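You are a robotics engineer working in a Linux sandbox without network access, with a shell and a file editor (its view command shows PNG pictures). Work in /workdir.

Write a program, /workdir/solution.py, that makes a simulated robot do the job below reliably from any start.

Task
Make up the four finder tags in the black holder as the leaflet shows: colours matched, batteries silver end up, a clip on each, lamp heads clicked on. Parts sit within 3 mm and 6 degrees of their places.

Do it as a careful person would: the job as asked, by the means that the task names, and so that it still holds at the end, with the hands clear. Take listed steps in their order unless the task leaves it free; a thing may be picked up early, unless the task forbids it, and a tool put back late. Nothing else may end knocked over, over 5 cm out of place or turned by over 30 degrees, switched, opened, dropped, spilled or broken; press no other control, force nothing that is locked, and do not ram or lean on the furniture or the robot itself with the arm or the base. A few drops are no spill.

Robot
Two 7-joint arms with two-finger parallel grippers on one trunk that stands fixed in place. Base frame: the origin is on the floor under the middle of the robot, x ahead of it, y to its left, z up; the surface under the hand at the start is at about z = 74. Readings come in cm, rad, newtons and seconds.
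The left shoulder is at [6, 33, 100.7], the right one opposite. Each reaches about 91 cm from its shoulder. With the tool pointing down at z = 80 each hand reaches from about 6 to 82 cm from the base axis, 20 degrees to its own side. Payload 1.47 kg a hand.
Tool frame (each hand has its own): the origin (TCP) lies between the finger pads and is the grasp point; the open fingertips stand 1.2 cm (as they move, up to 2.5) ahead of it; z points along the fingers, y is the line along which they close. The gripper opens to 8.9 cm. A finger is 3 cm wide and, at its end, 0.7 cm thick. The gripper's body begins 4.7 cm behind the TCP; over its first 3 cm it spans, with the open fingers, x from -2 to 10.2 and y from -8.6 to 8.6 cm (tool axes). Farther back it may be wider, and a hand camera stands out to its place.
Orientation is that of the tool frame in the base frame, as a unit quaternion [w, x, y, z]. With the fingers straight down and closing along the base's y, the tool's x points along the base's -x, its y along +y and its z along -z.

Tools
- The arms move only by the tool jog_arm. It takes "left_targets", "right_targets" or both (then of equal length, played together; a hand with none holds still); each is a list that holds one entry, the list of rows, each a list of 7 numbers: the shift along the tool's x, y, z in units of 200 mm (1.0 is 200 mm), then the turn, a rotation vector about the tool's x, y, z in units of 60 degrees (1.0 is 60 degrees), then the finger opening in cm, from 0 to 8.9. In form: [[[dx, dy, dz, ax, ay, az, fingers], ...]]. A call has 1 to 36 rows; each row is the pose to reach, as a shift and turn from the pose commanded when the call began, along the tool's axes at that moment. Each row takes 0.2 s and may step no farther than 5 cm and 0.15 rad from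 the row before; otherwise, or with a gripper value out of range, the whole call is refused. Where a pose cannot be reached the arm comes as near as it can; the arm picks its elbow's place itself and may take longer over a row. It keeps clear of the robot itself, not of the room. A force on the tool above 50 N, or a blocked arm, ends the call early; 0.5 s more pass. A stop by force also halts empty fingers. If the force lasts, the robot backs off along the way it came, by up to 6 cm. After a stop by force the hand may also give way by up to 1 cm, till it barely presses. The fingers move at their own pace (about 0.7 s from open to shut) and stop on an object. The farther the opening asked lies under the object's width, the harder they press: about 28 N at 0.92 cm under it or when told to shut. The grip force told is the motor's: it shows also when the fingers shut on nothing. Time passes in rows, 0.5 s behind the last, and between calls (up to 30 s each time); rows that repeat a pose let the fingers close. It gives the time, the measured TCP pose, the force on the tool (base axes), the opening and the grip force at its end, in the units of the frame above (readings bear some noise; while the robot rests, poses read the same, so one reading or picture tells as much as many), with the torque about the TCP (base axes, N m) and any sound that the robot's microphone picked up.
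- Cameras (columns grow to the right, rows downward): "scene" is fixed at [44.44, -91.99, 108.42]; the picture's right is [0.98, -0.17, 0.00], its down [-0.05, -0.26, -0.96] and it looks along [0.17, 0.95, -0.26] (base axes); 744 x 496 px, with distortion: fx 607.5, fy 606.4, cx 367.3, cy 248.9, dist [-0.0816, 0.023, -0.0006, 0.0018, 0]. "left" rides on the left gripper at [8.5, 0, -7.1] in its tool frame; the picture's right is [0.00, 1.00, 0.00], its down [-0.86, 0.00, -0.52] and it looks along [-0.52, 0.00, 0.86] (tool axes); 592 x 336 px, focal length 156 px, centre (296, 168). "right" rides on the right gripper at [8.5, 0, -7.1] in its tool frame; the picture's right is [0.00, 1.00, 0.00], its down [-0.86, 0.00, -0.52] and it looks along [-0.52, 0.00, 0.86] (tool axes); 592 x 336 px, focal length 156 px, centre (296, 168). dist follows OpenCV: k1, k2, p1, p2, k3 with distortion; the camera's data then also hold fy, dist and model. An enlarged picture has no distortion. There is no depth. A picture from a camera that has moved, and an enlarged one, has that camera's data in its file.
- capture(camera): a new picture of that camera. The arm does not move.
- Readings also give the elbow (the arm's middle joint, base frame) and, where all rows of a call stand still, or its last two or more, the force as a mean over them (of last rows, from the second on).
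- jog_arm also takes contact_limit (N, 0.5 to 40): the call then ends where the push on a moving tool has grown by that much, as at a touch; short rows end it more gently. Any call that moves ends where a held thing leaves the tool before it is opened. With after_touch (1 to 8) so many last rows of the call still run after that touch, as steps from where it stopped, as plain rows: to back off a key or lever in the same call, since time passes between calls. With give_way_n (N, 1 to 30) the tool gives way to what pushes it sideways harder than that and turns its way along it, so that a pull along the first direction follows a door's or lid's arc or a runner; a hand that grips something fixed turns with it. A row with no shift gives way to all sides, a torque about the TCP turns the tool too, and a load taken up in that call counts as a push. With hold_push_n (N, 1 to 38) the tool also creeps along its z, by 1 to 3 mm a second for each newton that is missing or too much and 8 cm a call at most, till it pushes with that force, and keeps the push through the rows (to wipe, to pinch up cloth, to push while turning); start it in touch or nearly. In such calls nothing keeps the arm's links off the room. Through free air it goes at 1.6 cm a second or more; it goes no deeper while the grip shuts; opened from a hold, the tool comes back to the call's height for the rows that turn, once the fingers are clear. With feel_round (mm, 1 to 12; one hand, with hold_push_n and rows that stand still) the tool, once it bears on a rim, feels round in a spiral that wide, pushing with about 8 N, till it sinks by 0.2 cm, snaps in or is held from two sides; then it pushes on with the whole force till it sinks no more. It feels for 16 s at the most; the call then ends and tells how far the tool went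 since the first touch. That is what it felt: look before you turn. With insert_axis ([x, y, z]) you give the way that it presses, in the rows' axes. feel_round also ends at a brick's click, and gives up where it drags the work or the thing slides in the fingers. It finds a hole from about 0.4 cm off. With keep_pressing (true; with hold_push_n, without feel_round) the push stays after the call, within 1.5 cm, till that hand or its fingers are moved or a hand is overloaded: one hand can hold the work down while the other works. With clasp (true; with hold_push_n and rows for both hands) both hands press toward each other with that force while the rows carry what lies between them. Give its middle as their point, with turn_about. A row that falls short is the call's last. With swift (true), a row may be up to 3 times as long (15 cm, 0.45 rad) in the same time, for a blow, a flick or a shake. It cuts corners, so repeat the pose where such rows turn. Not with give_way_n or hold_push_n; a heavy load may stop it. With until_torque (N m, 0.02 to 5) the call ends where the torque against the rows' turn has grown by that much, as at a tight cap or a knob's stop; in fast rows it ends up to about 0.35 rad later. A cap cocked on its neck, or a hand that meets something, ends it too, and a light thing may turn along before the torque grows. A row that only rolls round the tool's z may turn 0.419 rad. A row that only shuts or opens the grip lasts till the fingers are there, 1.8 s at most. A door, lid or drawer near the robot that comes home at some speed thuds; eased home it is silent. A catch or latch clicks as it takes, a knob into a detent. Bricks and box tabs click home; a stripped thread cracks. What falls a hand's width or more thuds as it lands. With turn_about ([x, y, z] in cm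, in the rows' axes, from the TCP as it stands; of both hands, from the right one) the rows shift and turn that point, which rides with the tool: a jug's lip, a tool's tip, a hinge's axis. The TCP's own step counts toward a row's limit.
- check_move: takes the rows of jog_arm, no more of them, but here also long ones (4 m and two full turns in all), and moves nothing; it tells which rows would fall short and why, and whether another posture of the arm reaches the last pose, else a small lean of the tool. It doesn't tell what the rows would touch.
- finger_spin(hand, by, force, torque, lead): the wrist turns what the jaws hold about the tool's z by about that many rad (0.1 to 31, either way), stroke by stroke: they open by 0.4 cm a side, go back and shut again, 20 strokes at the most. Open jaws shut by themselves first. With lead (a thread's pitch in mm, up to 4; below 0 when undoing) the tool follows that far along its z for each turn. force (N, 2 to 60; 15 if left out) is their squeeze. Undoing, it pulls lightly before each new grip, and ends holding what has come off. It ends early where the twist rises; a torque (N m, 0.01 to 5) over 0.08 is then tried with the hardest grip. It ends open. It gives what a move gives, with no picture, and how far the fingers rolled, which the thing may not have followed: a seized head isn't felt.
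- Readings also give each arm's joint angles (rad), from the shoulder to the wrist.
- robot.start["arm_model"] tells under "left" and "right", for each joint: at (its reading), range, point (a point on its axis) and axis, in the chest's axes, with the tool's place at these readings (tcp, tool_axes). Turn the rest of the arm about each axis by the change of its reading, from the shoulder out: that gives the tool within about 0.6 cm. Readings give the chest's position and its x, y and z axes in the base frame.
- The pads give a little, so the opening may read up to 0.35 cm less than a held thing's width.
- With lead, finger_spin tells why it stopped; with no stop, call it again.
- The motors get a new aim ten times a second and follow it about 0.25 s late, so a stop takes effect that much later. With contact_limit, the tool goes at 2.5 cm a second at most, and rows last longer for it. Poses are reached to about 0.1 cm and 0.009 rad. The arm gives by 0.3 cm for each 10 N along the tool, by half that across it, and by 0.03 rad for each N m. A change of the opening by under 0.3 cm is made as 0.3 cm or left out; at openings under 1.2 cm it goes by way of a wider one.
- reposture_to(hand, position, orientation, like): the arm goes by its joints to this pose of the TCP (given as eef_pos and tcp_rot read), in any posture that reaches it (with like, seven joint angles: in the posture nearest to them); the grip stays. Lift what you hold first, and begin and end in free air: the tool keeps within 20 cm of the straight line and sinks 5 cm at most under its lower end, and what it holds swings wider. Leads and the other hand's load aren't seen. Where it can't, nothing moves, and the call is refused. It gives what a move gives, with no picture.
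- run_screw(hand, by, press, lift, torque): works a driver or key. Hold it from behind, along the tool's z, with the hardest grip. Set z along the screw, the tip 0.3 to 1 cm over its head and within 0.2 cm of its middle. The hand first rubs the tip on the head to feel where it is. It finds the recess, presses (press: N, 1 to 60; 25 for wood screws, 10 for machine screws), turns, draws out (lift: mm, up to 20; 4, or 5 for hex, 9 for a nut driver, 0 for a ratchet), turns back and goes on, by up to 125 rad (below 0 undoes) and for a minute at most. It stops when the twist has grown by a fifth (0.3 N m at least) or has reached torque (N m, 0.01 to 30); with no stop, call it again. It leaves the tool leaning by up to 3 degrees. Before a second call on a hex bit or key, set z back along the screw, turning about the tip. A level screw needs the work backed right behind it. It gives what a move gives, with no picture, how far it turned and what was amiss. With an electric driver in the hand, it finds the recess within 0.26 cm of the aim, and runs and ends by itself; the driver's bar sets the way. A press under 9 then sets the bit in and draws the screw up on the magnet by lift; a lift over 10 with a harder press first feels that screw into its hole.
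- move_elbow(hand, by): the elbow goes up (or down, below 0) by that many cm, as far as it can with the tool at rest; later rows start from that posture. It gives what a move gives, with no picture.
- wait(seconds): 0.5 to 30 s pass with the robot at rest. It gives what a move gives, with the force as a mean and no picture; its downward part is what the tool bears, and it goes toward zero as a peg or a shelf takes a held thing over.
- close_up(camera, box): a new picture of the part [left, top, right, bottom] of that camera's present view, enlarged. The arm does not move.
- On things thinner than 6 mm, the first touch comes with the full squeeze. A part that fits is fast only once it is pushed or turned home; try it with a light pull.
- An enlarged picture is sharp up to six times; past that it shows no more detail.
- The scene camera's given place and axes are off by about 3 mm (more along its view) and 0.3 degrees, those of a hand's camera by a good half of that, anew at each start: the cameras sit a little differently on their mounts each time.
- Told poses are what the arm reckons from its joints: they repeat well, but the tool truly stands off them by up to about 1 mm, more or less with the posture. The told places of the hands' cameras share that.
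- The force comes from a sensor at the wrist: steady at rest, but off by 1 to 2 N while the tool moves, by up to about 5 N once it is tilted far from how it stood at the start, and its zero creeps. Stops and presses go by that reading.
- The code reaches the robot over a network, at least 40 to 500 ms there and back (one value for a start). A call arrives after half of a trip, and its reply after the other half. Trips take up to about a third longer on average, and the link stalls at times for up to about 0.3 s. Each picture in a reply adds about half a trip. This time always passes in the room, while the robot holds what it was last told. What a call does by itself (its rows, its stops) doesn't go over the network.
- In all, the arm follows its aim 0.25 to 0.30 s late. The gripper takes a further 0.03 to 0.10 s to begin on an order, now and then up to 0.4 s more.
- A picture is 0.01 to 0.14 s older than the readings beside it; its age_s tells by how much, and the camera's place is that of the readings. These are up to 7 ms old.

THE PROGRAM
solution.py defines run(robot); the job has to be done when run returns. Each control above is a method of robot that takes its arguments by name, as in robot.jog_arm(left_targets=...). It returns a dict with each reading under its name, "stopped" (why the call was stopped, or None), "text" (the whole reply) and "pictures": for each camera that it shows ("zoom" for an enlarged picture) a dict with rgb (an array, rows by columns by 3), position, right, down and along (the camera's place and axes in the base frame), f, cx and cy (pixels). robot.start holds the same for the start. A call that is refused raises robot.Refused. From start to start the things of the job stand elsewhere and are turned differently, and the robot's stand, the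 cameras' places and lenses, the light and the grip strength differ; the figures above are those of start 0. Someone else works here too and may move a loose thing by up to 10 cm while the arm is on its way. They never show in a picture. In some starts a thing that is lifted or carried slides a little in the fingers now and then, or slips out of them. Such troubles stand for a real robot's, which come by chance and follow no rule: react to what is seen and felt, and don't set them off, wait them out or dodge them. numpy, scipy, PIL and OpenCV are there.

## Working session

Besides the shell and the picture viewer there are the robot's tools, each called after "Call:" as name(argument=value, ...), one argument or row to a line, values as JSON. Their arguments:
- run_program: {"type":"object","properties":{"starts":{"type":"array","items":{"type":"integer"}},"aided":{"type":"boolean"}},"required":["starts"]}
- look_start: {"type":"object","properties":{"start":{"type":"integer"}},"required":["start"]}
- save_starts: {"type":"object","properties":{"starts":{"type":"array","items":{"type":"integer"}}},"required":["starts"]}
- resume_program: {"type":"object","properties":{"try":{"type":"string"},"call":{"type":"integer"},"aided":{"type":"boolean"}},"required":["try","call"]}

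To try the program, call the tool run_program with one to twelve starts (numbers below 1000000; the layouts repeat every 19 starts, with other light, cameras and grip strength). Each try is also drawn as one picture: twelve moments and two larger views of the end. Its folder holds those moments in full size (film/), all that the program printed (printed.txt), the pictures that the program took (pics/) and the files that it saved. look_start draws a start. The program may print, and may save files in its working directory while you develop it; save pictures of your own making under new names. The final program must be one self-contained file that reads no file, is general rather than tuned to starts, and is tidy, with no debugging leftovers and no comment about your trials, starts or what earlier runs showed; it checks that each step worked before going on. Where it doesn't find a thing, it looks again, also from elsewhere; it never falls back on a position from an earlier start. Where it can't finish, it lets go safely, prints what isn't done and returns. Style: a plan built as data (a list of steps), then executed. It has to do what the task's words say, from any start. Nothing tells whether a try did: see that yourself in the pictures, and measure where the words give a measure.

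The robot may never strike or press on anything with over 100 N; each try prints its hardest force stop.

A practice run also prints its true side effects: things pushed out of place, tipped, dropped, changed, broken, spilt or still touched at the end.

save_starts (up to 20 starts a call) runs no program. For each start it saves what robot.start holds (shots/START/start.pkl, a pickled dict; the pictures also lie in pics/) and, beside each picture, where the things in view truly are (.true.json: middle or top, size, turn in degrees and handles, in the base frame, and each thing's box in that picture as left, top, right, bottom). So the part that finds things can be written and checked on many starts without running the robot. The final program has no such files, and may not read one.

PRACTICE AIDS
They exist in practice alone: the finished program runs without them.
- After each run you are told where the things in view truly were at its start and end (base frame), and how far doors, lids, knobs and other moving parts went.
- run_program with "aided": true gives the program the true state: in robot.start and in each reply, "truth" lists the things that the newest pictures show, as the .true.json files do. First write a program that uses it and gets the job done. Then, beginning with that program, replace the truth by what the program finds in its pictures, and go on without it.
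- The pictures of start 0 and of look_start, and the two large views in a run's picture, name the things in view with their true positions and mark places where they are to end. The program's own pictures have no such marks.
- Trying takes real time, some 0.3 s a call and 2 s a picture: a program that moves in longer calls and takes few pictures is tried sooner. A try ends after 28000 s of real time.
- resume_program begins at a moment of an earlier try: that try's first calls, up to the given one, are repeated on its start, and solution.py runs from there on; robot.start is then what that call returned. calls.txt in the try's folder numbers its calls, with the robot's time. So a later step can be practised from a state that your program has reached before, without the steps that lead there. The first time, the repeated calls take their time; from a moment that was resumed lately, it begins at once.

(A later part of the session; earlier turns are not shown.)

Call:
run_program(
  starts=[184,185,186,187,188,189,190,191,192,193,194,195],
)

```text
start 184: the program ran to its end; ended at 2437 s after 984 calls; force stops 0; side effects: none; picture: runs/045_start184/film.png
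truly, at the start (base frame, cm): tag barrel middle [46.8, 45.6, 77.2], turned -162.0 degrees; battery middle [51.1, 28.3, 76.7], turned -90.0 degrees; parcel clip middle [35.6, 24.0, 74.4], turned 35.0 degrees; tag barrel middle [64.0, 29.1, 77.2], turned -164.0 degrees; battery middle [51.1, 23.1, 76.7], turned -90.0 degrees; parcel clip middle [58.2, 27.3, 74.4], turned 61.0 degrees; tag barrel middle [54.1, 38.6, 77.2], turned 95.0 degrees; battery middle [51.1, 17.9, 76.7], turned -90.0 degrees; parcel clip middle [41.9, -0.1, 74.4], turned -7.0 degrees; tag barrel middle [42.9, 17.2, 77.2], turned -76.0 degrees; battery middle [51.1, 12.7, 76.7], turned -90.0 degrees; parcel clip middle [54.6, 6.4, 74.4], turned 170.0 degrees; lamp head middle [56.2, -10.4, 75.3], turned -136.0 degrees; lamp head middle [48.5, 5.5, 75.3], turned -173.0 degrees; lamp head middle [49.7, -19.8, 75.3], turned 160.0 degrees; lamp head middle [39.6, -12.2, 75.3], turned 160.0 degrees
truly, at the end (base frame, cm): parcel clip middle [61.9, -3.2, 78.7], turned -89.0 degrees; tag barrel middle [62.1, 9.1, 77.8], turned -164.0 degrees; tag barrel middle [62.1, 2.9, 77.8], turned 95.0 degrees; parcel clip middle [62.0, 2.9, 78.7], turned -90.0 degrees; tag barrel middle [62.1, -3.3, 77.8], turned -76.0 degrees; lamp head middle [56.2, -10.4, 75.3], turned -136.0 degrees; lamp head middle [62.1, 9.1, 82.6], turned 84.0 degrees; lamp head middle [62.1, 2.9, 82.5], turned -176.0 degrees; lamp head middle [62.1, -3.3, 82.6], turned -136.0 degrees; tag leaflet middle [81.1, 8.3, 87.3], turned -79.0 degrees
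the yellow lamp head has been moved; trying again
the battery does not sit in the red tag; trying again
the fingers did not close on the battery as they should; trying again
no battery for the red tag is to be seen
the red tag is not ready for its lamp head
the battery does not lie as it did; trying again
no battery for the red tag is to be seen
Not done: battery of the red tag, lamp head of the red tag

start 185: the program ran to its end; ended at 1143 s after 525 calls; force stops 0; side effects: none; picture: runs/045_start185/film.png
truly, at the start (base frame, cm): tag barrel middle [37.0, -5.4, 77.2], turned 113.0 degrees; battery middle [46.1, 8.3, 76.7], turned -90.0 degrees; parcel clip middle [40.1, -32.2, 74.4], turned -106.0 degrees; tag barrel middle [52.0, 13.0, 77.2], turned 6.0 degrees; battery middle [46.1, 3.1, 76.7], turned -90.0 degrees; parcel clip middle [56.6, 5.2, 74.4], turned 56.0 degrees; tag barrel middle [46.3, 16.3, 77.2], turned -117.0 degrees; battery middle [46.1, -2.1, 76.7], turned -90.0 degrees; parcel clip middle [42.6, -13.6, 74.4], turned 18.0 degrees; tag barrel middle [37.3, 4.1, 77.2], turned -171.0 degrees; battery middle [46.1, -7.3, 76.7], turned -90.0 degrees; parcel clip middle [31.9, -37.7, 74.4], turned 10.0 degrees; lamp head middle [49.8, -7.1, 75.3], turned 79.0 degrees; lamp head middle [36.2, -15.3, 75.3], turned -32.0 degrees; lamp head middle [37.6, -26.8, 75.3], turned -173.0 degrees; lamp head middle [49.2, -14.3, 75.3], turned -72.0 degrees
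truly, at the end (base frame, cm): tag barrel middle [57.1, -4.6, 77.8], turned 112.0 degrees; parcel clip middle [57.0, -17.0, 78.7], turned -90.0 degrees; tag barrel middle [57.1, -10.8, 77.8], turned 6.0 degrees; parcel clip middle [56.9, -4.6, 78.7], turned -90.0 degrees; tag barrel middle [57.1, -17.1, 77.8], turned -116.0 degrees; parcel clip middle [57.0, -10.8, 78.7], turned -89.0 degrees; tag barrel middle [57.2, -23.3, 77.8], turned -171.0 degrees; battery middle [57.1, -23.3, 79.6], turned -110.0 degrees; parcel clip middle [57.1, -23.3, 78.7], turned -90.0 degrees; lamp head middle [57.1, -4.6, 82.6], turned 99.0 degrees; lamp head middle [57.1, -10.8, 82.6], turned 134.0 degrees; lamp head middle [57.1, -17.1, 82.5], turned -165.0 degrees; lamp head middle [57.2, -23.3, 82.5], turned -117.0 degrees; tag leaflet middle [77.2, -3.4, 87.3], turned -101.0 degrees; white plug middle [33.6, 33.0, 74.5], turned -180.0 degrees; yellow plug middle [41.8, 37.7, 74.6], turned -180.0 degrees
the yellow lamp head has been moved; trying again
All four tags are made up.

start 186: the program ran to its end; ended at 1058 s after 532 calls; force stops 0; side effects: none; picture: runs/045_start186/film.png
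truly, at the start (base frame, cm): tag barrel middle [40.8, -8.2, 77.2], turned 69.0 degrees; battery middle [46.1, 8.3, 76.7], turned -90.0 degrees; parcel clip middle [32.8, -28.1, 74.4], turned 147.0 degrees; tag barrel middle [38.8, 11.0, 77.2], turned 180.0 degrees; battery middle [46.1, 3.1, 76.7], turned -90.0 degrees; parcel clip middle [54.3, -33.8, 74.4], turned -109.0 degrees; tag barrel middle [45.2, 18.7, 77.2], turned -167.0 degrees; battery middle [46.1, -2.1, 76.7], turned -90.0 degrees; parcel clip middle [39.7, -40.7, 74.4], turned 3.0 degrees; tag barrel middle [65.0, 11.1, 77.2], turned -40.0 degrees; battery middle [46.1, -7.3, 76.7], turned -90.0 degrees; parcel clip middle [34.5, -21.2, 74.4], turned 75.0 degrees; lamp head middle [32.6, -34.4, 75.3], turned 8.0 degrees; lamp head middle [51.5, -17.0, 75.3], turned -17.0 degrees; lamp head middle [34.5, -13.3, 75.3], turned 175.0 degrees; lamp head middle [42.3, -15.3, 75.3], turned -91.0 degrees
truly, at the end (base frame, cm): tag barrel middle [57.1, -4.7, 77.8], turned 69.0 degrees; parcel clip middle [57.0, -17.1, 78.7], turned -89.0 degrees; tag barrel middle [57.1, -10.9, 77.8], turned 174.0 degrees; battery middle [57.1, -10.8, 79.6], turned -80.0 degrees; parcel clip middle [57.0, -10.9, 78.7], turned -91.0 degrees; tag barrel middle [57.1, -17.1, 77.8], turned 164.0 degrees; parcel clip middle [57.0, -23.3, 78.7], turned -89.0 degrees; tag barrel middle [57.1, -23.3, 77.8], turned -85.0 degrees; parcel clip middle [57.0, -4.7, 78.7], turned -91.0 degrees; lamp head middle [57.1, -4.7, 82.5], turned 120.0 degrees; lamp head middle [57.1, -10.9, 82.5], turned 176.0 degrees; lamp head middle [57.1, -17.1, 82.5], turned -166.0 degrees; lamp head middle [57.1, -23.3, 82.5], turned -179.0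 degrees; tag leaflet middle [80.9, -16.3, 87.3], turned -108.0 degrees; white plug middle [33.6, 33.0, 74.5], turned -180.0 degrees; yellow plug middle [41.8, 37.7, 74.6], turned -180.0 degrees
the yellow lamp head has been moved; trying again
All four tags are made up.

start 187: the program ran to its end; ended at 1168 s after 525 calls; force stops 0; side effects: none; picture: runs/045_start187/film.png
truly, at the start (base frame, cm): tag barrel middle [38.5, 14.0, 77.2], turned 71.0 degrees; battery middle [46.1, 23.3, 76.7], turned -90.0 degrees; parcel clip middle [42.5, 19.4, 74.4], turned 3.0 degrees; tag barrel middle [54.3, 25.5, 77.2], turned 119.0 degrees; battery middle [46.1, 18.1, 76.7], turned -90.0 degrees; parcel clip middle [39.1, -16.7, 74.4], turned -60.0 degrees; tag barrel middle [49.1, 10.4, 77.2], turned -80.0 degrees; battery middle [46.1, 12.9, 76.7], turned -90.0 degrees; parcel clip middle [36.1, -7.8, 74.4], turned -61.0 degrees; tag barrel middle [49.6, 3.3, 77.2], turned -10.0 degrees; battery middle [46.1, 7.7, 76.7], turned -90.0 degrees; parcel clip middle [32.0, -23.5, 74.4], turned -83.0 degrees; lamp head middle [50.8, 18.3, 75.3], turned 29.0 degrees; lamp head middle [61.1, -22.2, 75.3], turned -60.0 degrees; lamp head middle [55.0, -18.4, 75.3], turned 103.0 degrees; lamp head middle [40.0, 3.7, 75.3], turned -100.0 degrees
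truly, at the end (base frame, cm): tag barrel middle [57.1, 10.3, 77.8], turned 72.0 degrees; parcel clip middle [57.0, -8.3, 78.7], turned -91.0 degrees; tag barrel middle [57.1, 4.2, 77.8], turned 119.0 degrees; parcel clip middle [57.0, 4.2, 78.7], turned -91.0 degrees; tag barrel middle [57.1, -2.1, 77.8], turned -81.0 degrees; parcel clip middle [57.0, 10.3, 78.7], turned -89.0 degrees; tag barrel middle [57.1, -8.3, 77.8], turned -9.0 degrees; parcel clip middle [57.0, -2.1, 78.7], turned -90.0 degrees; lamp head middle [57.1, 10.3, 82.6], turned 90.0 degrees; lamp head middle [57.1, 4.2, 82.5], turned 165.0 degrees; lamp head middle [57.1, -2.1, 82.5], turned -89.0 degrees; lamp head middle [57.1, -8.3, 82.5], turned -150.0 degrees; steel roller middle [50.7, -45.0, 76.4], turned 0.0 degrees; tag leaflet middle [73.6, 6.9, 87.3], turned -88.0 degrees; brake roller middle [56.5, -45.0, 76.4], turned 0.0 degrees; green plug middle [37.7, 38.6, 74.5], turned -180.0 degrees
All four tags are made up.

start 188: the program ran to its end; ended at 1108 s after 524 calls; force stops 0; side effects: none; picture: runs/045_start188/film.png
truly, at the start (base frame, cm): tag barrel middle [47.5, -13.3, 77.2], turned -178.0 degrees; battery middle [46.1, 8.3, 76.7], turned -90.0 degrees; parcel clip middle [38.3, -36.8, 74.4], turned 94.0 degrees; tag barrel middle [55.5, 14.1, 77.2], turned -121.0 degrees; battery middle [46.1, 3.1, 76.7], turned -90.0 degrees; parcel clip middle [47.7, -39.1, 74.6], turned -162.0 degrees; tag barrel middle [37.1, -5.6, 77.2], turned -87.0 degrees; battery middle [46.1, -2.1, 76.7], turned -90.0 degrees; parcel clip middle [50.7, -9.3, 75.2], turned -34.0 degrees; tag barrel middle [48.1, -17.6, 77.2], turned 41.0 degrees; battery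 middle [46.1, -7.3, 76.7], turned -90.0 degrees; parcel clip middle [37.6, -14.4, 74.4], turned -31.0 degrees; lamp head middle [33.4, -31.8, 75.3], turned -43.0 degrees; lamp head middle [31.3, -40.6, 75.3], turned -44.0 degrees; lamp head middle [35.6, 4.7, 75.3], turned 124.0 degrees; lamp head middle [41.6, -25.6, 75.3], turned 51.0 degrees
truly, at the end (base frame, cm): tag barrel middle [57.1, -4.6, 77.8], turned -178.0 degrees; battery middle [57.1, -4.6, 79.6], turned -71.0 degrees; parcel clip middle [57.0, -17.1, 78.7], turned -90.0 degrees; tag barrel middle [57.1, -10.8, 77.8], turned -123.0 degrees; battery middle [57.1, -10.8, 79.6], turned -70.0 degrees; parcel clip middle [57.0, -10.8, 78.7], turned -90.0 degrees; tag barrel middle [57.1, -17.1, 77.8], turned -87.0 degrees; battery middle [57.1, -17.1, 79.6], turned -93.0 degrees; parcel clip middle [57.0, -23.3, 78.7], turned -91.0 degrees; tag barrel middle [57.1, -23.3, 77.8], turned 40.0 degrees; parcel clip middle [57.0, -4.6, 78.7], turned -91.0 degrees; lamp head middle [57.1, -4.6, 82.5], turned 121.0 degrees; lamp head middle [57.1, -10.8, 82.5], turned 150.0 degrees; lamp head middle [57.1, -17.1, 82.5], turned 151.0 degrees; lamp head middle [57.1, -23.3, 82.5], turned -94.0 degrees; tag leaflet middle [78.8, -7.1, 87.3], turned -74.0 degrees
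it found no way there; nothing moved; trying again
All four tags are made up.

start 189: the program ran to its end; ended at 1458 s after 651 calls; force stops 0; side effects: finder head2 on the floor; picture: runs/045_start189/film.png
truly, at the start (base frame, cm): tag barrel middle [42.2, 0.0, 77.2], turned 102.0 degrees; battery middle [56.1, 8.3, 76.7], turned -90.0 degrees; parcel clip middle [45.5, -18.6, 74.4], turned -178.0 degrees; tag barrel middle [73.7, 11.3, 77.2], turned -77.0 degrees; battery middle [56.1, 3.1, 76.7], turned -90.0 degrees; parcel clip middle [51.0, 5.3, 75.2], turned -169.0 degrees; tag barrel middle [42.8, -25.1, 77.2], turned -8.0 degrees; battery middle [56.1, -2.1, 76.7], turned -90.0 degrees; parcel clip middle [62.6, -35.0, 74.4], turned -55.0 degrees; tag barrel middle [64.7, 3.3, 77.2], turned -165.0 degrees; battery middle [56.1, -7.3, 76.7], turned -90.0 degrees; parcel clip middle [58.5, -15.5, 74.4], turned 176.0 degrees; lamp head middle [45.6, -6.8, 75.3], turned 146.0 degrees; lamp head middle [52.1, -13.4, 75.3], turned 73.0 degrees; lamp head middle [48.3, -31.3, 75.3], turned -80.0 degrees; lamp head middle [44.4, -39.6, 75.3], turned 121.0 degrees
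truly, at the end (base frame, cm): tag barrel middle [67.1, -4.7, 77.8], turned 102.0 degrees; parcel clip middle [67.0, -10.9, 78.7], turned -91.0 degrees; tag barrel middle [67.2, -10.9, 77.8], turned -78.0 degrees; parcel clip middle [67.0, -23.3, 78.7], turned -90.0 degrees; tag barrel middle [67.1, -17.1, 77.8], turned -8.0 degrees; battery middle [67.1, -17.1, 79.6], turned -105.0 degrees; parcel clip middle [66.9, -17.0, 78.7], turned -90.0 degrees; tag barrel middle [67.1, -23.3, 77.8], turned -164.0 degrees; parcel clip middle [67.0, -4.7, 78.7], turned -89.0 degrees; lamp head middle [67.1, -4.7, 82.5], turned 146.0 degrees; lamp head middle [67.2, -10.9, 82.5], turned -90.0 degrees; lamp head middle [67.1, -23.3, 82.5], turned -90.0 degrees; tag leaflet middle [82.6, -21.2, 87.3], turned -97.0 degrees; white plug middle [43.6, 33.0, 74.5], turned -180.0 degrees; yellow plug middle [51.8, 37.7, 74.6], turned -180.0 degrees; green plug middle [47.7, 23.6, 74.5], turned -180.0 degrees
it is not clear how the red lamp head is held; trying again
the right arm fell short; trying again
the right arm was stopped: stopped in row 9 (right hand): the held thing left the tool; the commande; trying again
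no lamp head for the green tag is to be seen
no lamp head for the green tag is to be seen
Not done: lamp head of the green tag

start 190: the program ran to its end; ended at 1002 s after 516 calls; force stops 0; side effects: none; picture: runs/045_start190/film.png
truly, at the start (base frame, cm): tag barrel middle [53.3, 4.1, 77.2], turned -170.0 degrees; battery middle [61.1, 8.3, 76.7], turned -90.0 degrees; parcel clip middle [52.0, -15.2, 74.4], turned 47.0 degrees; tag barrel middle [57.3, -14.7, 77.2], turned 84.0 degrees; battery middle [61.1, 3.1, 76.7], turned -90.0 degrees; parcel clip middle [54.8, -38.1, 74.4], turned -170.0 degrees; tag barrel middle [52.2, -21.5, 77.2], turned 20.0 degrees; battery middle [61.1, -2.1, 76.7], turned -90.0 degrees; parcel clip middle [73.7, -34.4, 74.4], turned -156.0 degrees; tag barrel middle [68.9, 4.3, 77.2], turned -70.0 degrees; battery middle [61.1, -7.3, 76.7], turned -90.0 degrees; parcel clip middle [47.8, -20.2, 74.4], turned -129.0 degrees; lamp head middle [50.4, -7.2, 75.3], turned 26.0 degrees; lamp head middle [63.7, -16.3, 75.3], turned -120.0 degrees; lamp head middle [52.8, -27.7, 75.3], turned 33.0 degrees; lamp head middle [64.5, -10.3, 75.3], turned -158.0 degrees
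truly, at the end (base frame, cm): tag barrel middle [72.1, -4.6, 77.8], turned -140.0 degrees; battery middle [72.1, -4.7, 79.6], turned -112.0 degrees; parcel clip middle [72.0, -4.6, 78.7], turned -89.0 degrees; tag barrel middle [72.1, -10.9, 77.8], turned 83.0 degrees; battery middle [72.1, -10.8, 79.6], turned -101.0 degrees; parcel clip middle [72.0, -23.3, 78.7], turned -89.0 degrees; tag barrel middle [72.1, -17.0, 77.8], turned 20.0 degrees; battery middle [72.0, -17.1, 79.6], turned -100.0 degrees; parcel clip middle [71.9, -10.8, 78.7], turned -91.0 degrees; tag barrel middle [72.1, -23.2, 77.8], turned -71.0 degrees; battery middle [72.2, -23.3, 79.6], turned -107.0 degrees; parcel clip middle [71.9, -17.0, 78.7], turned -90.0 degrees; lamp head middle [72.1, -4.6, 82.5], turned 134.0 degrees; lamp head middle [72.1, -10.9, 82.5], turned -3.0 degrees; lamp head middle [72.1, -17.0, 82.6], turned -121.0 degrees; lamp head middle [72.1, -23.2, 82.5], turned -123.0 degrees
the yellow lamp head has been moved; trying again
All four tags are made up.

start 191: the program ran to its end; ended at 1219 s after 601 calls; force stops 0; side effects: none; picture: runs/045_start191/film.png
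truly, at the start (base frame, cm): tag barrel middle [67.2, -1.9, 77.2], turned -130.0 degrees; battery middle [61.1, 18.3, 76.7], turned -90.0 degrees; parcel clip middle [66.5, 2.7, 75.2], turned 27.0 degrees; tag barrel middle [64.4, 8.0, 77.2], turned -5.0 degrees; battery middle [61.1, 13.1, 76.7], turned -90.0 degrees; parcel clip middle [46.6, 0.8, 74.4], turned 28.0 degrees; tag barrel middle [63.6, 27.7, 77.2], turned 98.0 degrees; battery middle [61.1, 7.9, 76.7], turned -90.0 degrees; parcel clip middle [52.3, -24.0, 74.4], turned -144.0 degrees; tag barrel middle [48.8, -13.7, 77.2], turned 130.0 degrees; battery middle [61.1, 2.7, 76.7], turned -90.0 degrees; parcel clip middle [63.5, -14.4, 75.7], turned 43.0 degrees; lamp head middle [54.4, 2.3, 75.3], turned -28.0 degrees; lamp head middle [71.0, -22.6, 75.3], turned -40.0 degrees; lamp head middle [52.0, -6.4, 75.3], turned 119.0 degrees; lamp head middle [63.3, -6.9, 75.3], turned -139.0 degrees
truly, at the end (base frame, cm): tag barrel middle [72.1, 5.2, 77.8], turned -129.0 degrees; parcel clip middle [72.0, -13.3, 78.7], turned -89.0 degrees; tag barrel middle [72.1, -0.9, 77.8], turned -19.0 degrees; parcel clip middle [71.9, 5.2, 78.7], turned -89.0 degrees; tag barrel middle [72.1, -7.1, 77.8], turned 114.0 degrees; parcel clip middle [71.9, -0.9, 78.7], turned -91.0 degrees; tag barrel middle [72.1, -13.3, 77.8], turned 131.0 degrees; battery middle [72.1, -13.3, 79.6], turned -100.0 degrees; parcel clip middle [72.0, -7.1, 78.7], turned -90.0 degrees; lamp head middle [72.1, 5.2, 82.5], turned -150.0 degrees; lamp head middle [72.1, -1.0, 82.6], turned 166.0 degrees; lamp head middle [72.1, -7.1, 82.5], turned -89.0 degrees; lamp head middle [72.1, -13.3, 82.5], turned 166.0 degrees; white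 plug middle [48.6, 43.0, 74.5], turned 180.0 degrees; yellow plug middle [56.8, 47.6, 74.6], turned 180.0 degrees; green plug middle [52.7, 33.6, 74.5], turned 180.0 degrees
it found no way there; nothing moved; trying again
All four tags are made up.

start 192: the program ran to its end; ended at 1160 s after 505 calls; force stops 0; side effects: none; picture: runs/045_start192/film.png
truly, at the start (base frame, cm): tag barrel middle [53.7, 1.5, 77.2], turned 35.0 degrees; battery middle [51.1, 23.3, 76.7], turned -90.0 degrees; parcel clip middle [42.9, 21.4, 74.4], turned 20.0 degrees; tag barrel middle [48.2, 31.8, 77.2], turned -41.0 degrees; battery middle [51.1, 18.1, 76.7], turned -90.0 degrees; parcel clip middle [62.4, 17.9, 74.4], turned -31.0 degrees; tag barrel middle [67.0, -21.6, 77.2], turned -87.0 degrees; battery middle [51.1, 12.9, 76.7], turned -90.0 degrees; parcel clip middle [36.1, -20.1, 74.4], turned 100.0 degrees; tag barrel middle [57.8, 23.0, 77.2], turned 132.0 degrees; battery middle [51.1, 7.7, 76.7], turned -90.0 degrees; parcel clip middle [56.8, -26.3, 74.4], turned -132.0 degrees; lamp head middle [42.5, -24.0, 75.3], turned 60.0 degrees; lamp head middle [54.7, 6.5, 75.2], turned -31.0 degrees; lamp head middle [44.9, 2.4, 75.3], turned 114.0 degrees; lamp head middle [37.3, -11.7, 75.3], turned 108.0 degrees
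truly, at the end (base frame, cm): tag barrel middle [62.1, 10.3, 77.8], turned 36.0 degrees; parcel clip middle [61.9, 4.1, 78.7], turned -91.0 degrees; tag barrel middle [62.1, 4.1, 77.8], turned -41.0 degrees; battery middle [62.1, 4.1, 79.6], turned -74.0 degrees; parcel clip middle [62.0, 10.3, 78.7], turned -89.0 degrees; tag barrel middle [62.1, -2.1, 77.8], turned -87.0 degrees; battery middle [62.2, -2.0, 79.6], turned -71.0 degrees; parcel clip middle [62.0, -8.3, 78.7], turned -90.0 degrees; tag barrel middle [62.2, -8.3, 77.8], turned 146.0 degrees; parcel clip middle [62.0, -2.0, 78.7], turned -90.0 degrees; lamp head middle [62.1, 10.3, 82.5], turned -120.0 degrees; lamp head middle [62.2, 4.1, 82.6], turned 154.0 degrees; lamp head middle [62.1, -2.1, 82.5], turned -149.0 degrees; lamp head middle [62.2, -8.3, 82.5], turned -75.0 degrees; white plug middle [38.6, 48.0, 74.5], turned -180.0 degrees; yellow plug middle [46.8, 52.7, 74.6], turned -180.0 degrees
All four tags are made up.

start 193: the program ran to its end; ended at 1186 s after 544 calls; force stops 0; side effects: none; picture: runs/045_start193/film.png
truly, at the start (base frame, cm): tag barrel middle [35.2, 11.3, 77.2], turned 30.0 degrees; battery middle [46.1, 8.3, 76.7], turned -90.0 degrees; parcel clip middle [63.1, -36.9, 74.4], turned -89.0 degrees; tag barrel middle [48.0, -15.4, 77.2], turned 164.0 degrees; battery middle [46.1, 3.1, 76.7], turned -90.0 degrees; parcel clip middle [49.0, -35.8, 74.6], turned -49.0 degrees; tag barrel middle [44.8, -10.6, 77.2], turned 37.0 degrees; battery middle [46.1, -2.1, 76.7], turned -90.0 degrees; parcel clip middle [33.5, -13.1, 74.4], turned -2.0 degrees; tag barrel middle [35.2, -4.8, 77.2], turned -169.0 degrees; battery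 middle [46.1, -7.3, 76.7], turned -90.0 degrees; parcel clip middle [62.0, -29.5, 74.4], turned 63.0 degrees; lamp head middle [34.5, -30.9, 75.3], turned 0.0 degrees; lamp head middle [35.3, -39.3, 75.3], turned 127.0 degrees; lamp head middle [37.9, -20.8, 75.3], turned 114.0 degrees; lamp head middle [43.4, -40.3, 75.3], turned 81.0 degrees
truly, at the end (base frame, cm): tag barrel middle [57.1, -4.7, 77.8], turned 29.0 degrees; parcel clip middle [57.0, -17.0, 78.7], turned -90.0 degrees; tag barrel middle [57.1, -10.9, 77.8], turned 164.0 degrees; parcel clip middle [57.0, -23.4, 78.7], turned -90.0 degrees; tag barrel middle [57.1, -17.1, 77.8], turned 53.0 degrees; parcel clip middle [56.9, -10.9, 78.7], turned -91.0 degrees; tag barrel middle [57.1, -23.3, 77.8], turned 161.0 degrees; parcel clip middle [57.0, -4.7, 78.7], turned -92.0 degrees; lamp head middle [57.1, -4.7, 82.5], turned 121.0 degrees; lamp head middle [57.1, -10.9, 82.5], turned -165.0 degrees; lamp head middle [57.1, -17.1, 82.5], turned -90.0 degrees; lamp head middle [57.1, -23.3, 82.5], turned -114.0 degrees; tag leaflet middle [79.8, -13.1, 87.3], turned -84.0 degrees; white plug middle [33.6, 33.0, 74.5], turned 180.0 degrees; yellow plug middle [41.8, 37.6, 74.6], turned 180.0 degrees; red plug middle [50.0, 36.8, 74.6], turned 180.0 degrees
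All four tags are made up.

start 194: the program ran to its end; ended at 935 s after 464 calls; force stops 0; side effects: none; picture: runs/045_start194/film.png
truly, at the start (base frame, cm): tag barrel middle [65.6, 17.1, 77.2], turned 119.0 degrees; battery middle [51.1, 18.3, 76.7], turned -90.0 degrees; parcel clip middle [56.8, 12.4, 74.4], turned 82.0 degrees; tag barrel middle [44.9, -6.7, 77.2], turned 152.0 degrees; battery middle [51.1, 13.1, 76.7], turned -90.0 degrees; parcel clip middle [69.0, -19.3, 74.4], turned -43.0 degrees; tag barrel middle [47.5, -13.3, 77.2], turned -163.0 degrees; battery middle [51.1, 7.9, 76.7], turned -90.0 degrees; parcel clip middle [50.4, -3.6, 74.4], turned 21.0 degrees; tag barrel middle [43.9, 1.2, 77.2], turned -12.0 degrees; battery middle [51.1, 2.7, 76.7], turned -90.0 degrees; parcel clip middle [65.3, -26.7, 74.4], turned -89.0 degrees; lamp head middle [38.8, -13.1, 75.3], turned -89.0 degrees; lamp head middle [40.6, -26.0, 75.3], turned 161.0 degrees; lamp head middle [47.1, -26.4, 75.3], turned -112.0 degrees; lamp head middle [46.3, -19.5, 75.3], turned -133.0 degrees
truly, at the end (base frame, cm): tag barrel middle [62.1, 5.3, 77.8], turned 119.0 degrees; parcel clip middle [61.9, 5.4, 78.7], turned -91.0 degrees; tag barrel middle [62.1, -0.8, 77.8], turned 157.0 degrees; battery middle [62.1, -0.8, 79.6], turned -74.0 degrees; parcel clip middle [62.0, -7.1, 78.7], turned -91.0 degrees; tag barrel middle [62.1, -7.1, 77.8], turned -158.0 degrees; battery middle [62.1, -7.1, 79.6], turned -70.0 degrees; parcel clip middle [62.0, -0.8, 78.7], turned -91.0 degrees; tag barrel middle [62.2, -13.3, 77.8], turned -12.0 degrees; battery middle [62.1, -13.4, 79.6], turned -75.0 degrees; parcel clip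 middle [62.0, -13.3, 78.7], turned -89.0 degrees; lamp head middle [62.1, 5.3, 82.5], turned 150.0 degrees; lamp head middle [62.1, -0.8, 82.6], turned -150.0 degrees; lamp head middle [62.1, -7.0, 82.6], turned 149.0 degrees; lamp head middle [62.2, -13.3, 82.5], turned -6.0 degrees; white plug middle [38.6, 43.0, 74.5], turned 180.0 degrees
the green lamp head has been moved; trying again
All four tags are made up.

start 195: the program ran to its end; ended at 1032 s after 490 calls; force stops 0; side effects: none; picture: runs/045_start195/film.png
truly, at the start (base frame, cm): tag barrel middle [40.4, 12.1, 77.2], turned 89.0 degrees; battery middle [46.1, 23.3, 76.7], turned -90.0 degrees; parcel clip middle [43.3, 1.4, 74.4], turned 109.0 degrees; tag barrel middle [35.0, 23.1, 77.2], turned -152.0 degrees; battery middle [46.1, 18.1, 76.7], turned -90.0 degrees; parcel clip middle [36.0, 16.2, 74.4], turned -70.0 degrees; tag barrel middle [38.4, -4.9, 77.2], turned -129.0 degrees; battery middle [46.1, 12.9, 76.7], turned -90.0 degrees; parcel clip middle [59.7, -18.0, 74.4], turned -168.0 degrees; tag barrel middle [32.0, -4.4, 77.2], turned 1.0 degrees; battery middle [46.1, 7.7, 76.7], turned -90.0 degrees; parcel clip middle [32.0, -22.2, 74.4], turned -167.0 degrees; lamp head middle [55.1, -23.8, 75.3], turned -102.0 degrees; lamp head middle [40.0, -25.4, 75.3], turned 125.0 degrees; lamp head middle [34.3, -14.0, 75.3], turned -16.0 degrees; lamp head middle [39.2, -20.0, 75.3], turned -130.0 degrees
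truly, at the end (base frame, cm): tag barrel middle [57.1, 10.3, 77.8], turned 88.0 degrees; parcel clip middle [57.0, 10.3, 78.7], turned -89.0 degrees; tag barrel middle [57.1, 4.1, 77.8], turned -165.0 degrees; parcel clip middle [57.0, -2.0, 78.7], turned -91.0 degrees; tag barrel middle [57.1, -2.0, 77.8], turned -129.0 degrees; parcel clip middle [57.0, 4.1, 78.7], turned -91.0 degrees; tag barrel middle [57.1, -8.3, 77.8], turned 1.0 degrees; parcel clip middle [57.0, -8.3, 78.7], turned -91.0 degrees; lamp head middle [57.1, 10.3, 82.5], turned 137.0 degrees; lamp head middle [57.1, 4.1, 82.5], turned 150.0 degrees; lamp head middle [57.1, -2.0, 82.6], turned -150.0 degrees; lamp head middle [57.1, -8.3, 82.6], turned -151.0 degrees; white plug middle [33.6, 48.0, 74.5], turned -180.0 degrees; yellow plug middle [41.8, 52.7, 74.6], turned -180.0 degrees; green plug middle [37.7, 38.6, 74.5], turned -180.0 degrees; red plug middle [50.0, 51.8, 74.6], turned -180.0 degrees
All four tags are made up.
```

```bash
cd /workdir; ls runs/045_start184; ls runs/045_start184/pics | wc -l; ls runs/045_start184/pics | head -8; head -5 runs/045_start184/calls.txt; cat runs/045_start184/pics/$(ls runs/045_start184/pics | grep json | sed -n 30p); cat runs/045_start184/printed.txt; ls runs/045_start184/film runs/045_start189/film
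```

```text
calls.txt
film
film.png
pics
printed.txt
solution.py
778
000_left.json
000_left.png
000_right.json
000_right.png
000_scene.json
000_scene.png
008_zoom.json
008_zoom.png
1 5.0 s reposture_to
2 8.0 s reposture_to
3 12.7 s reposture_to
4 14.4 s jog_arm
5 15.7 s jog_arm
{"position": [65.47, 9.1, 90.21], "right": [0.0048, -1.0, 0.0015], "down": [-0.857, -0.0034, 0.5153], "along": [-0.5153, -0.0037, -0.857], "f": 524.6, "cx": 290.3, "cy": 344.4, "age_s": 0.051}the yellow lamp head has been moved; trying again
the battery does not sit in the red tag; trying again
the fingers did not close on the battery as they should; trying again
no battery for the red tag is to be seen
the red tag is not ready for its lamp head
the battery does not lie as it did; trying again
no battery for the red tag is to be seen
Not done: battery of the red tag, lamp head of the red tag
runs/045_start184/film:
00_0s.png
01_82s.png
02_153s.png
03_223s.png
04_350s.png
05_542s.png
06_835s.png
07_1116s.png
08_1378s.png
09_1614s.png
10_2000s.png
11_2437s.png

runs/045_start189/film:
00_0s.png
01_38s.png
02_122s.png
03_182s.png
04_253s.png
05_354s.png
06_447s.png
07_628s.png
08_871s.png
09_1084s.png
10_1266s.png
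11_1458s.png
```

View /workdir/runs/045_start184/film.png

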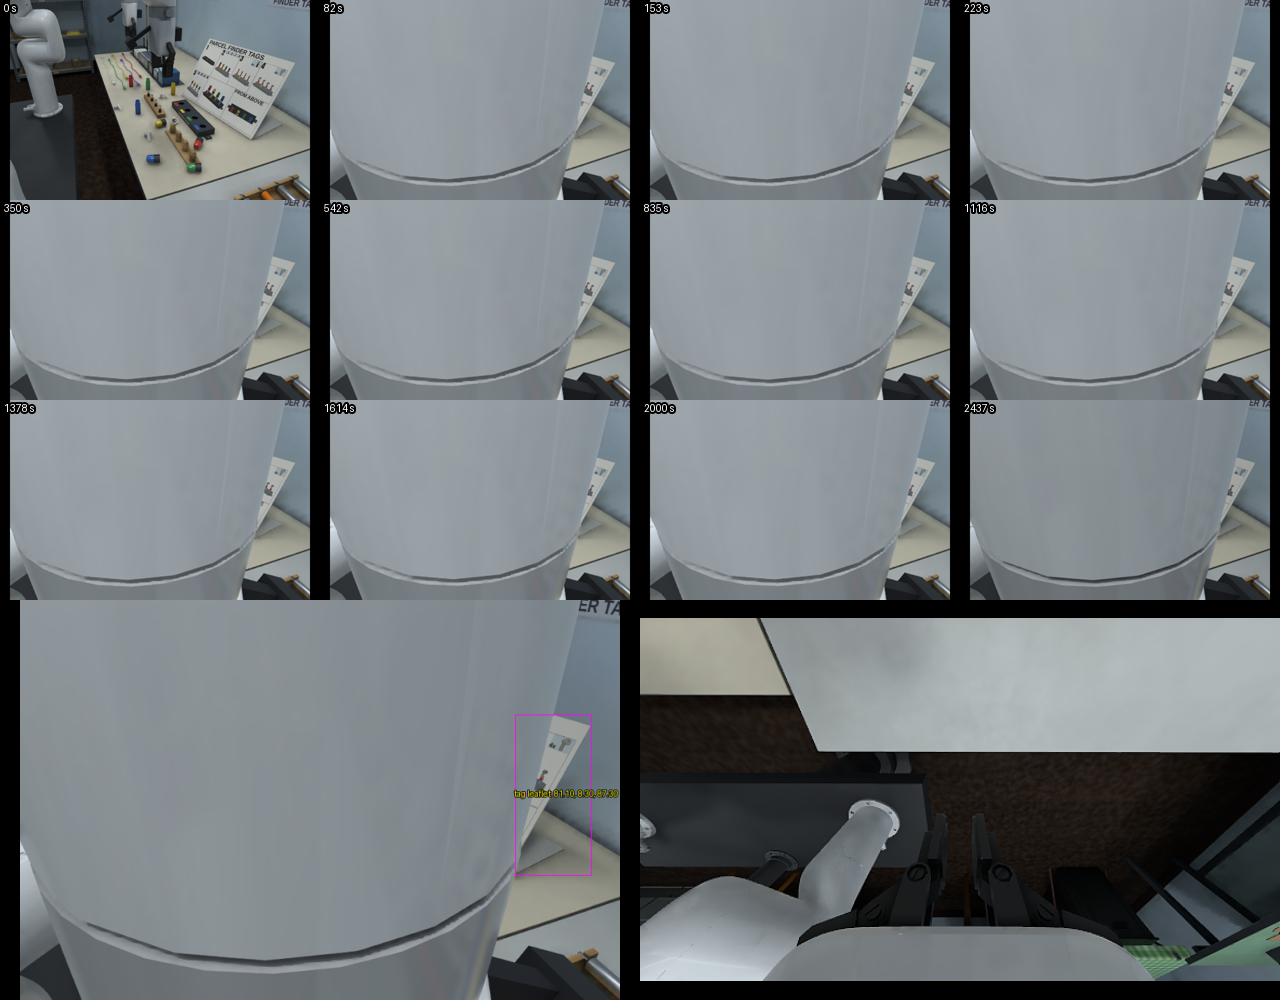

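```bash
cd /workdir; cat > dev/sheet2.py <<'E'
import sys,glob,json,cv2,numpy as np
from PIL import Image
run,a,b=sys.argv[1],int(sys.argv[2]),int(sys.argv[3]); cols=int(sys.argv[4]) if len(sys.argv)>4 else 4; step=int(sys.argv[5]) if len(sys.argv)>5 else 1
fs=[f for f in sorted(glob.glob('runs/%s/pics/*.png'%run)) if a<=int(f.split('/')[-1].split('_')[0])<=b][::step]
w=1280//cols; h=w*336//592; ims=[]
for f in fs:
    im=cv2.resize(np.array(Image.open(f).convert('RGB')),(w,h),interpolation=cv2.INTER_AREA); cv2.putText(im,f.split('/')[-1][:-4],(3,13),0,.45,(0,255,255),1); ims.append(im)
while len(ims)%cols: ims.append(ims[0]*0)
Image.fromarray(np.vstack([np.hstack(ims[i:i+cols]) for i in range(0,len(ims),cols)])).save('tmp/show.png'); print(len(fs))
E
python dev/sheet2.py 045_start184 165 275 5
```

```text
37
```

View /workdir/tmp/show.png

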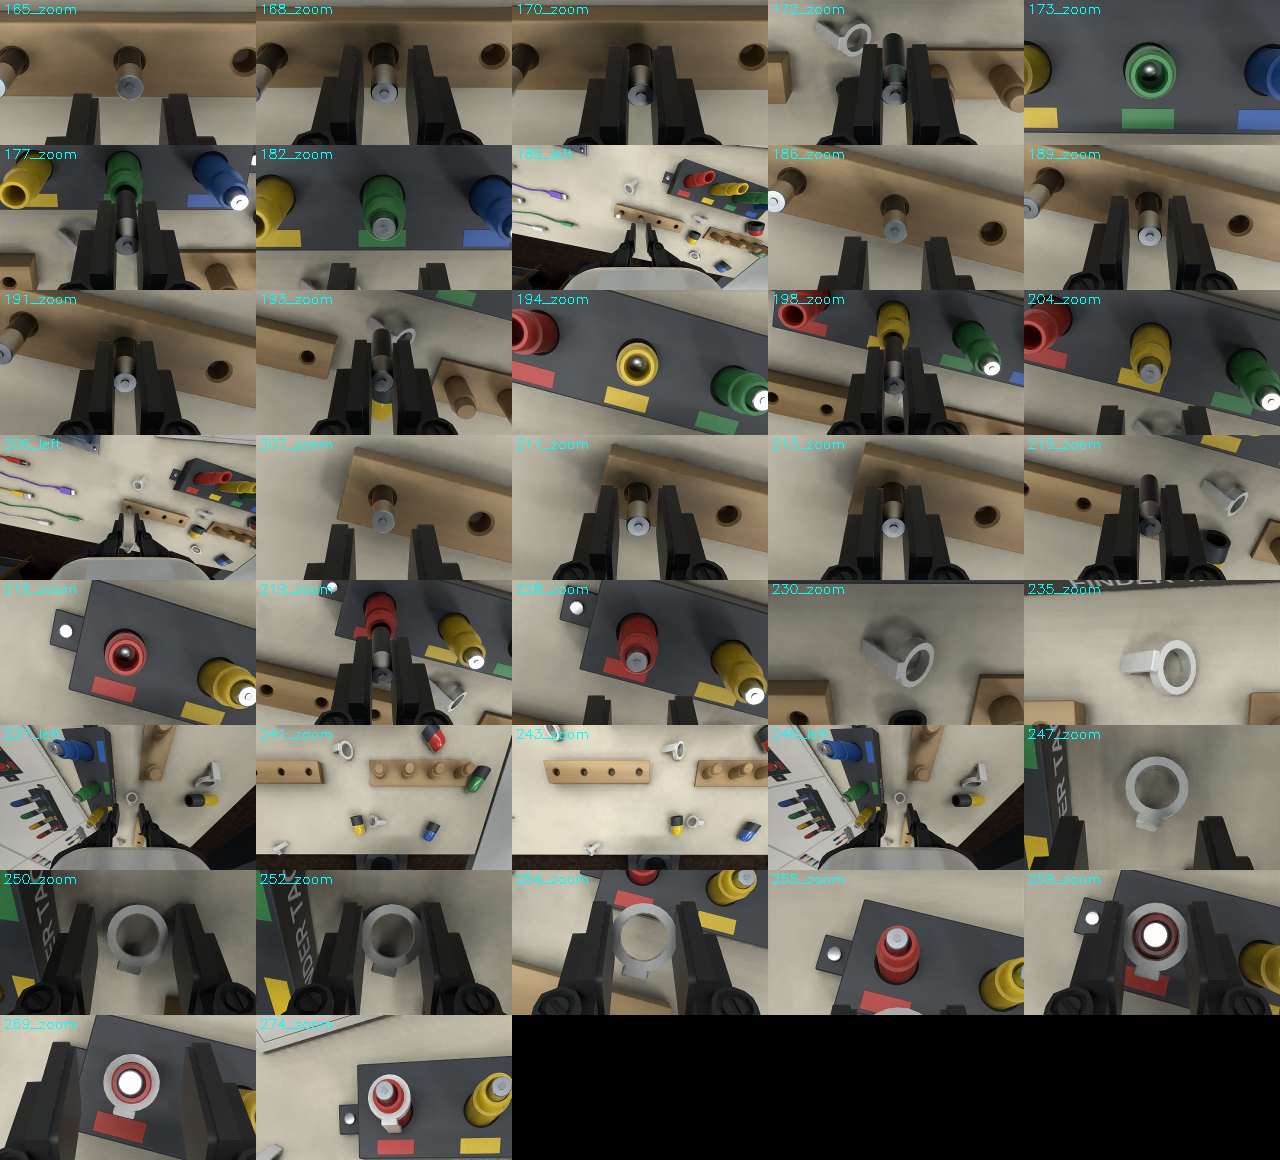

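```bash
cd /workdir; python dev/sheet2.py 045_start184 385 490 5
```

```text
39
```

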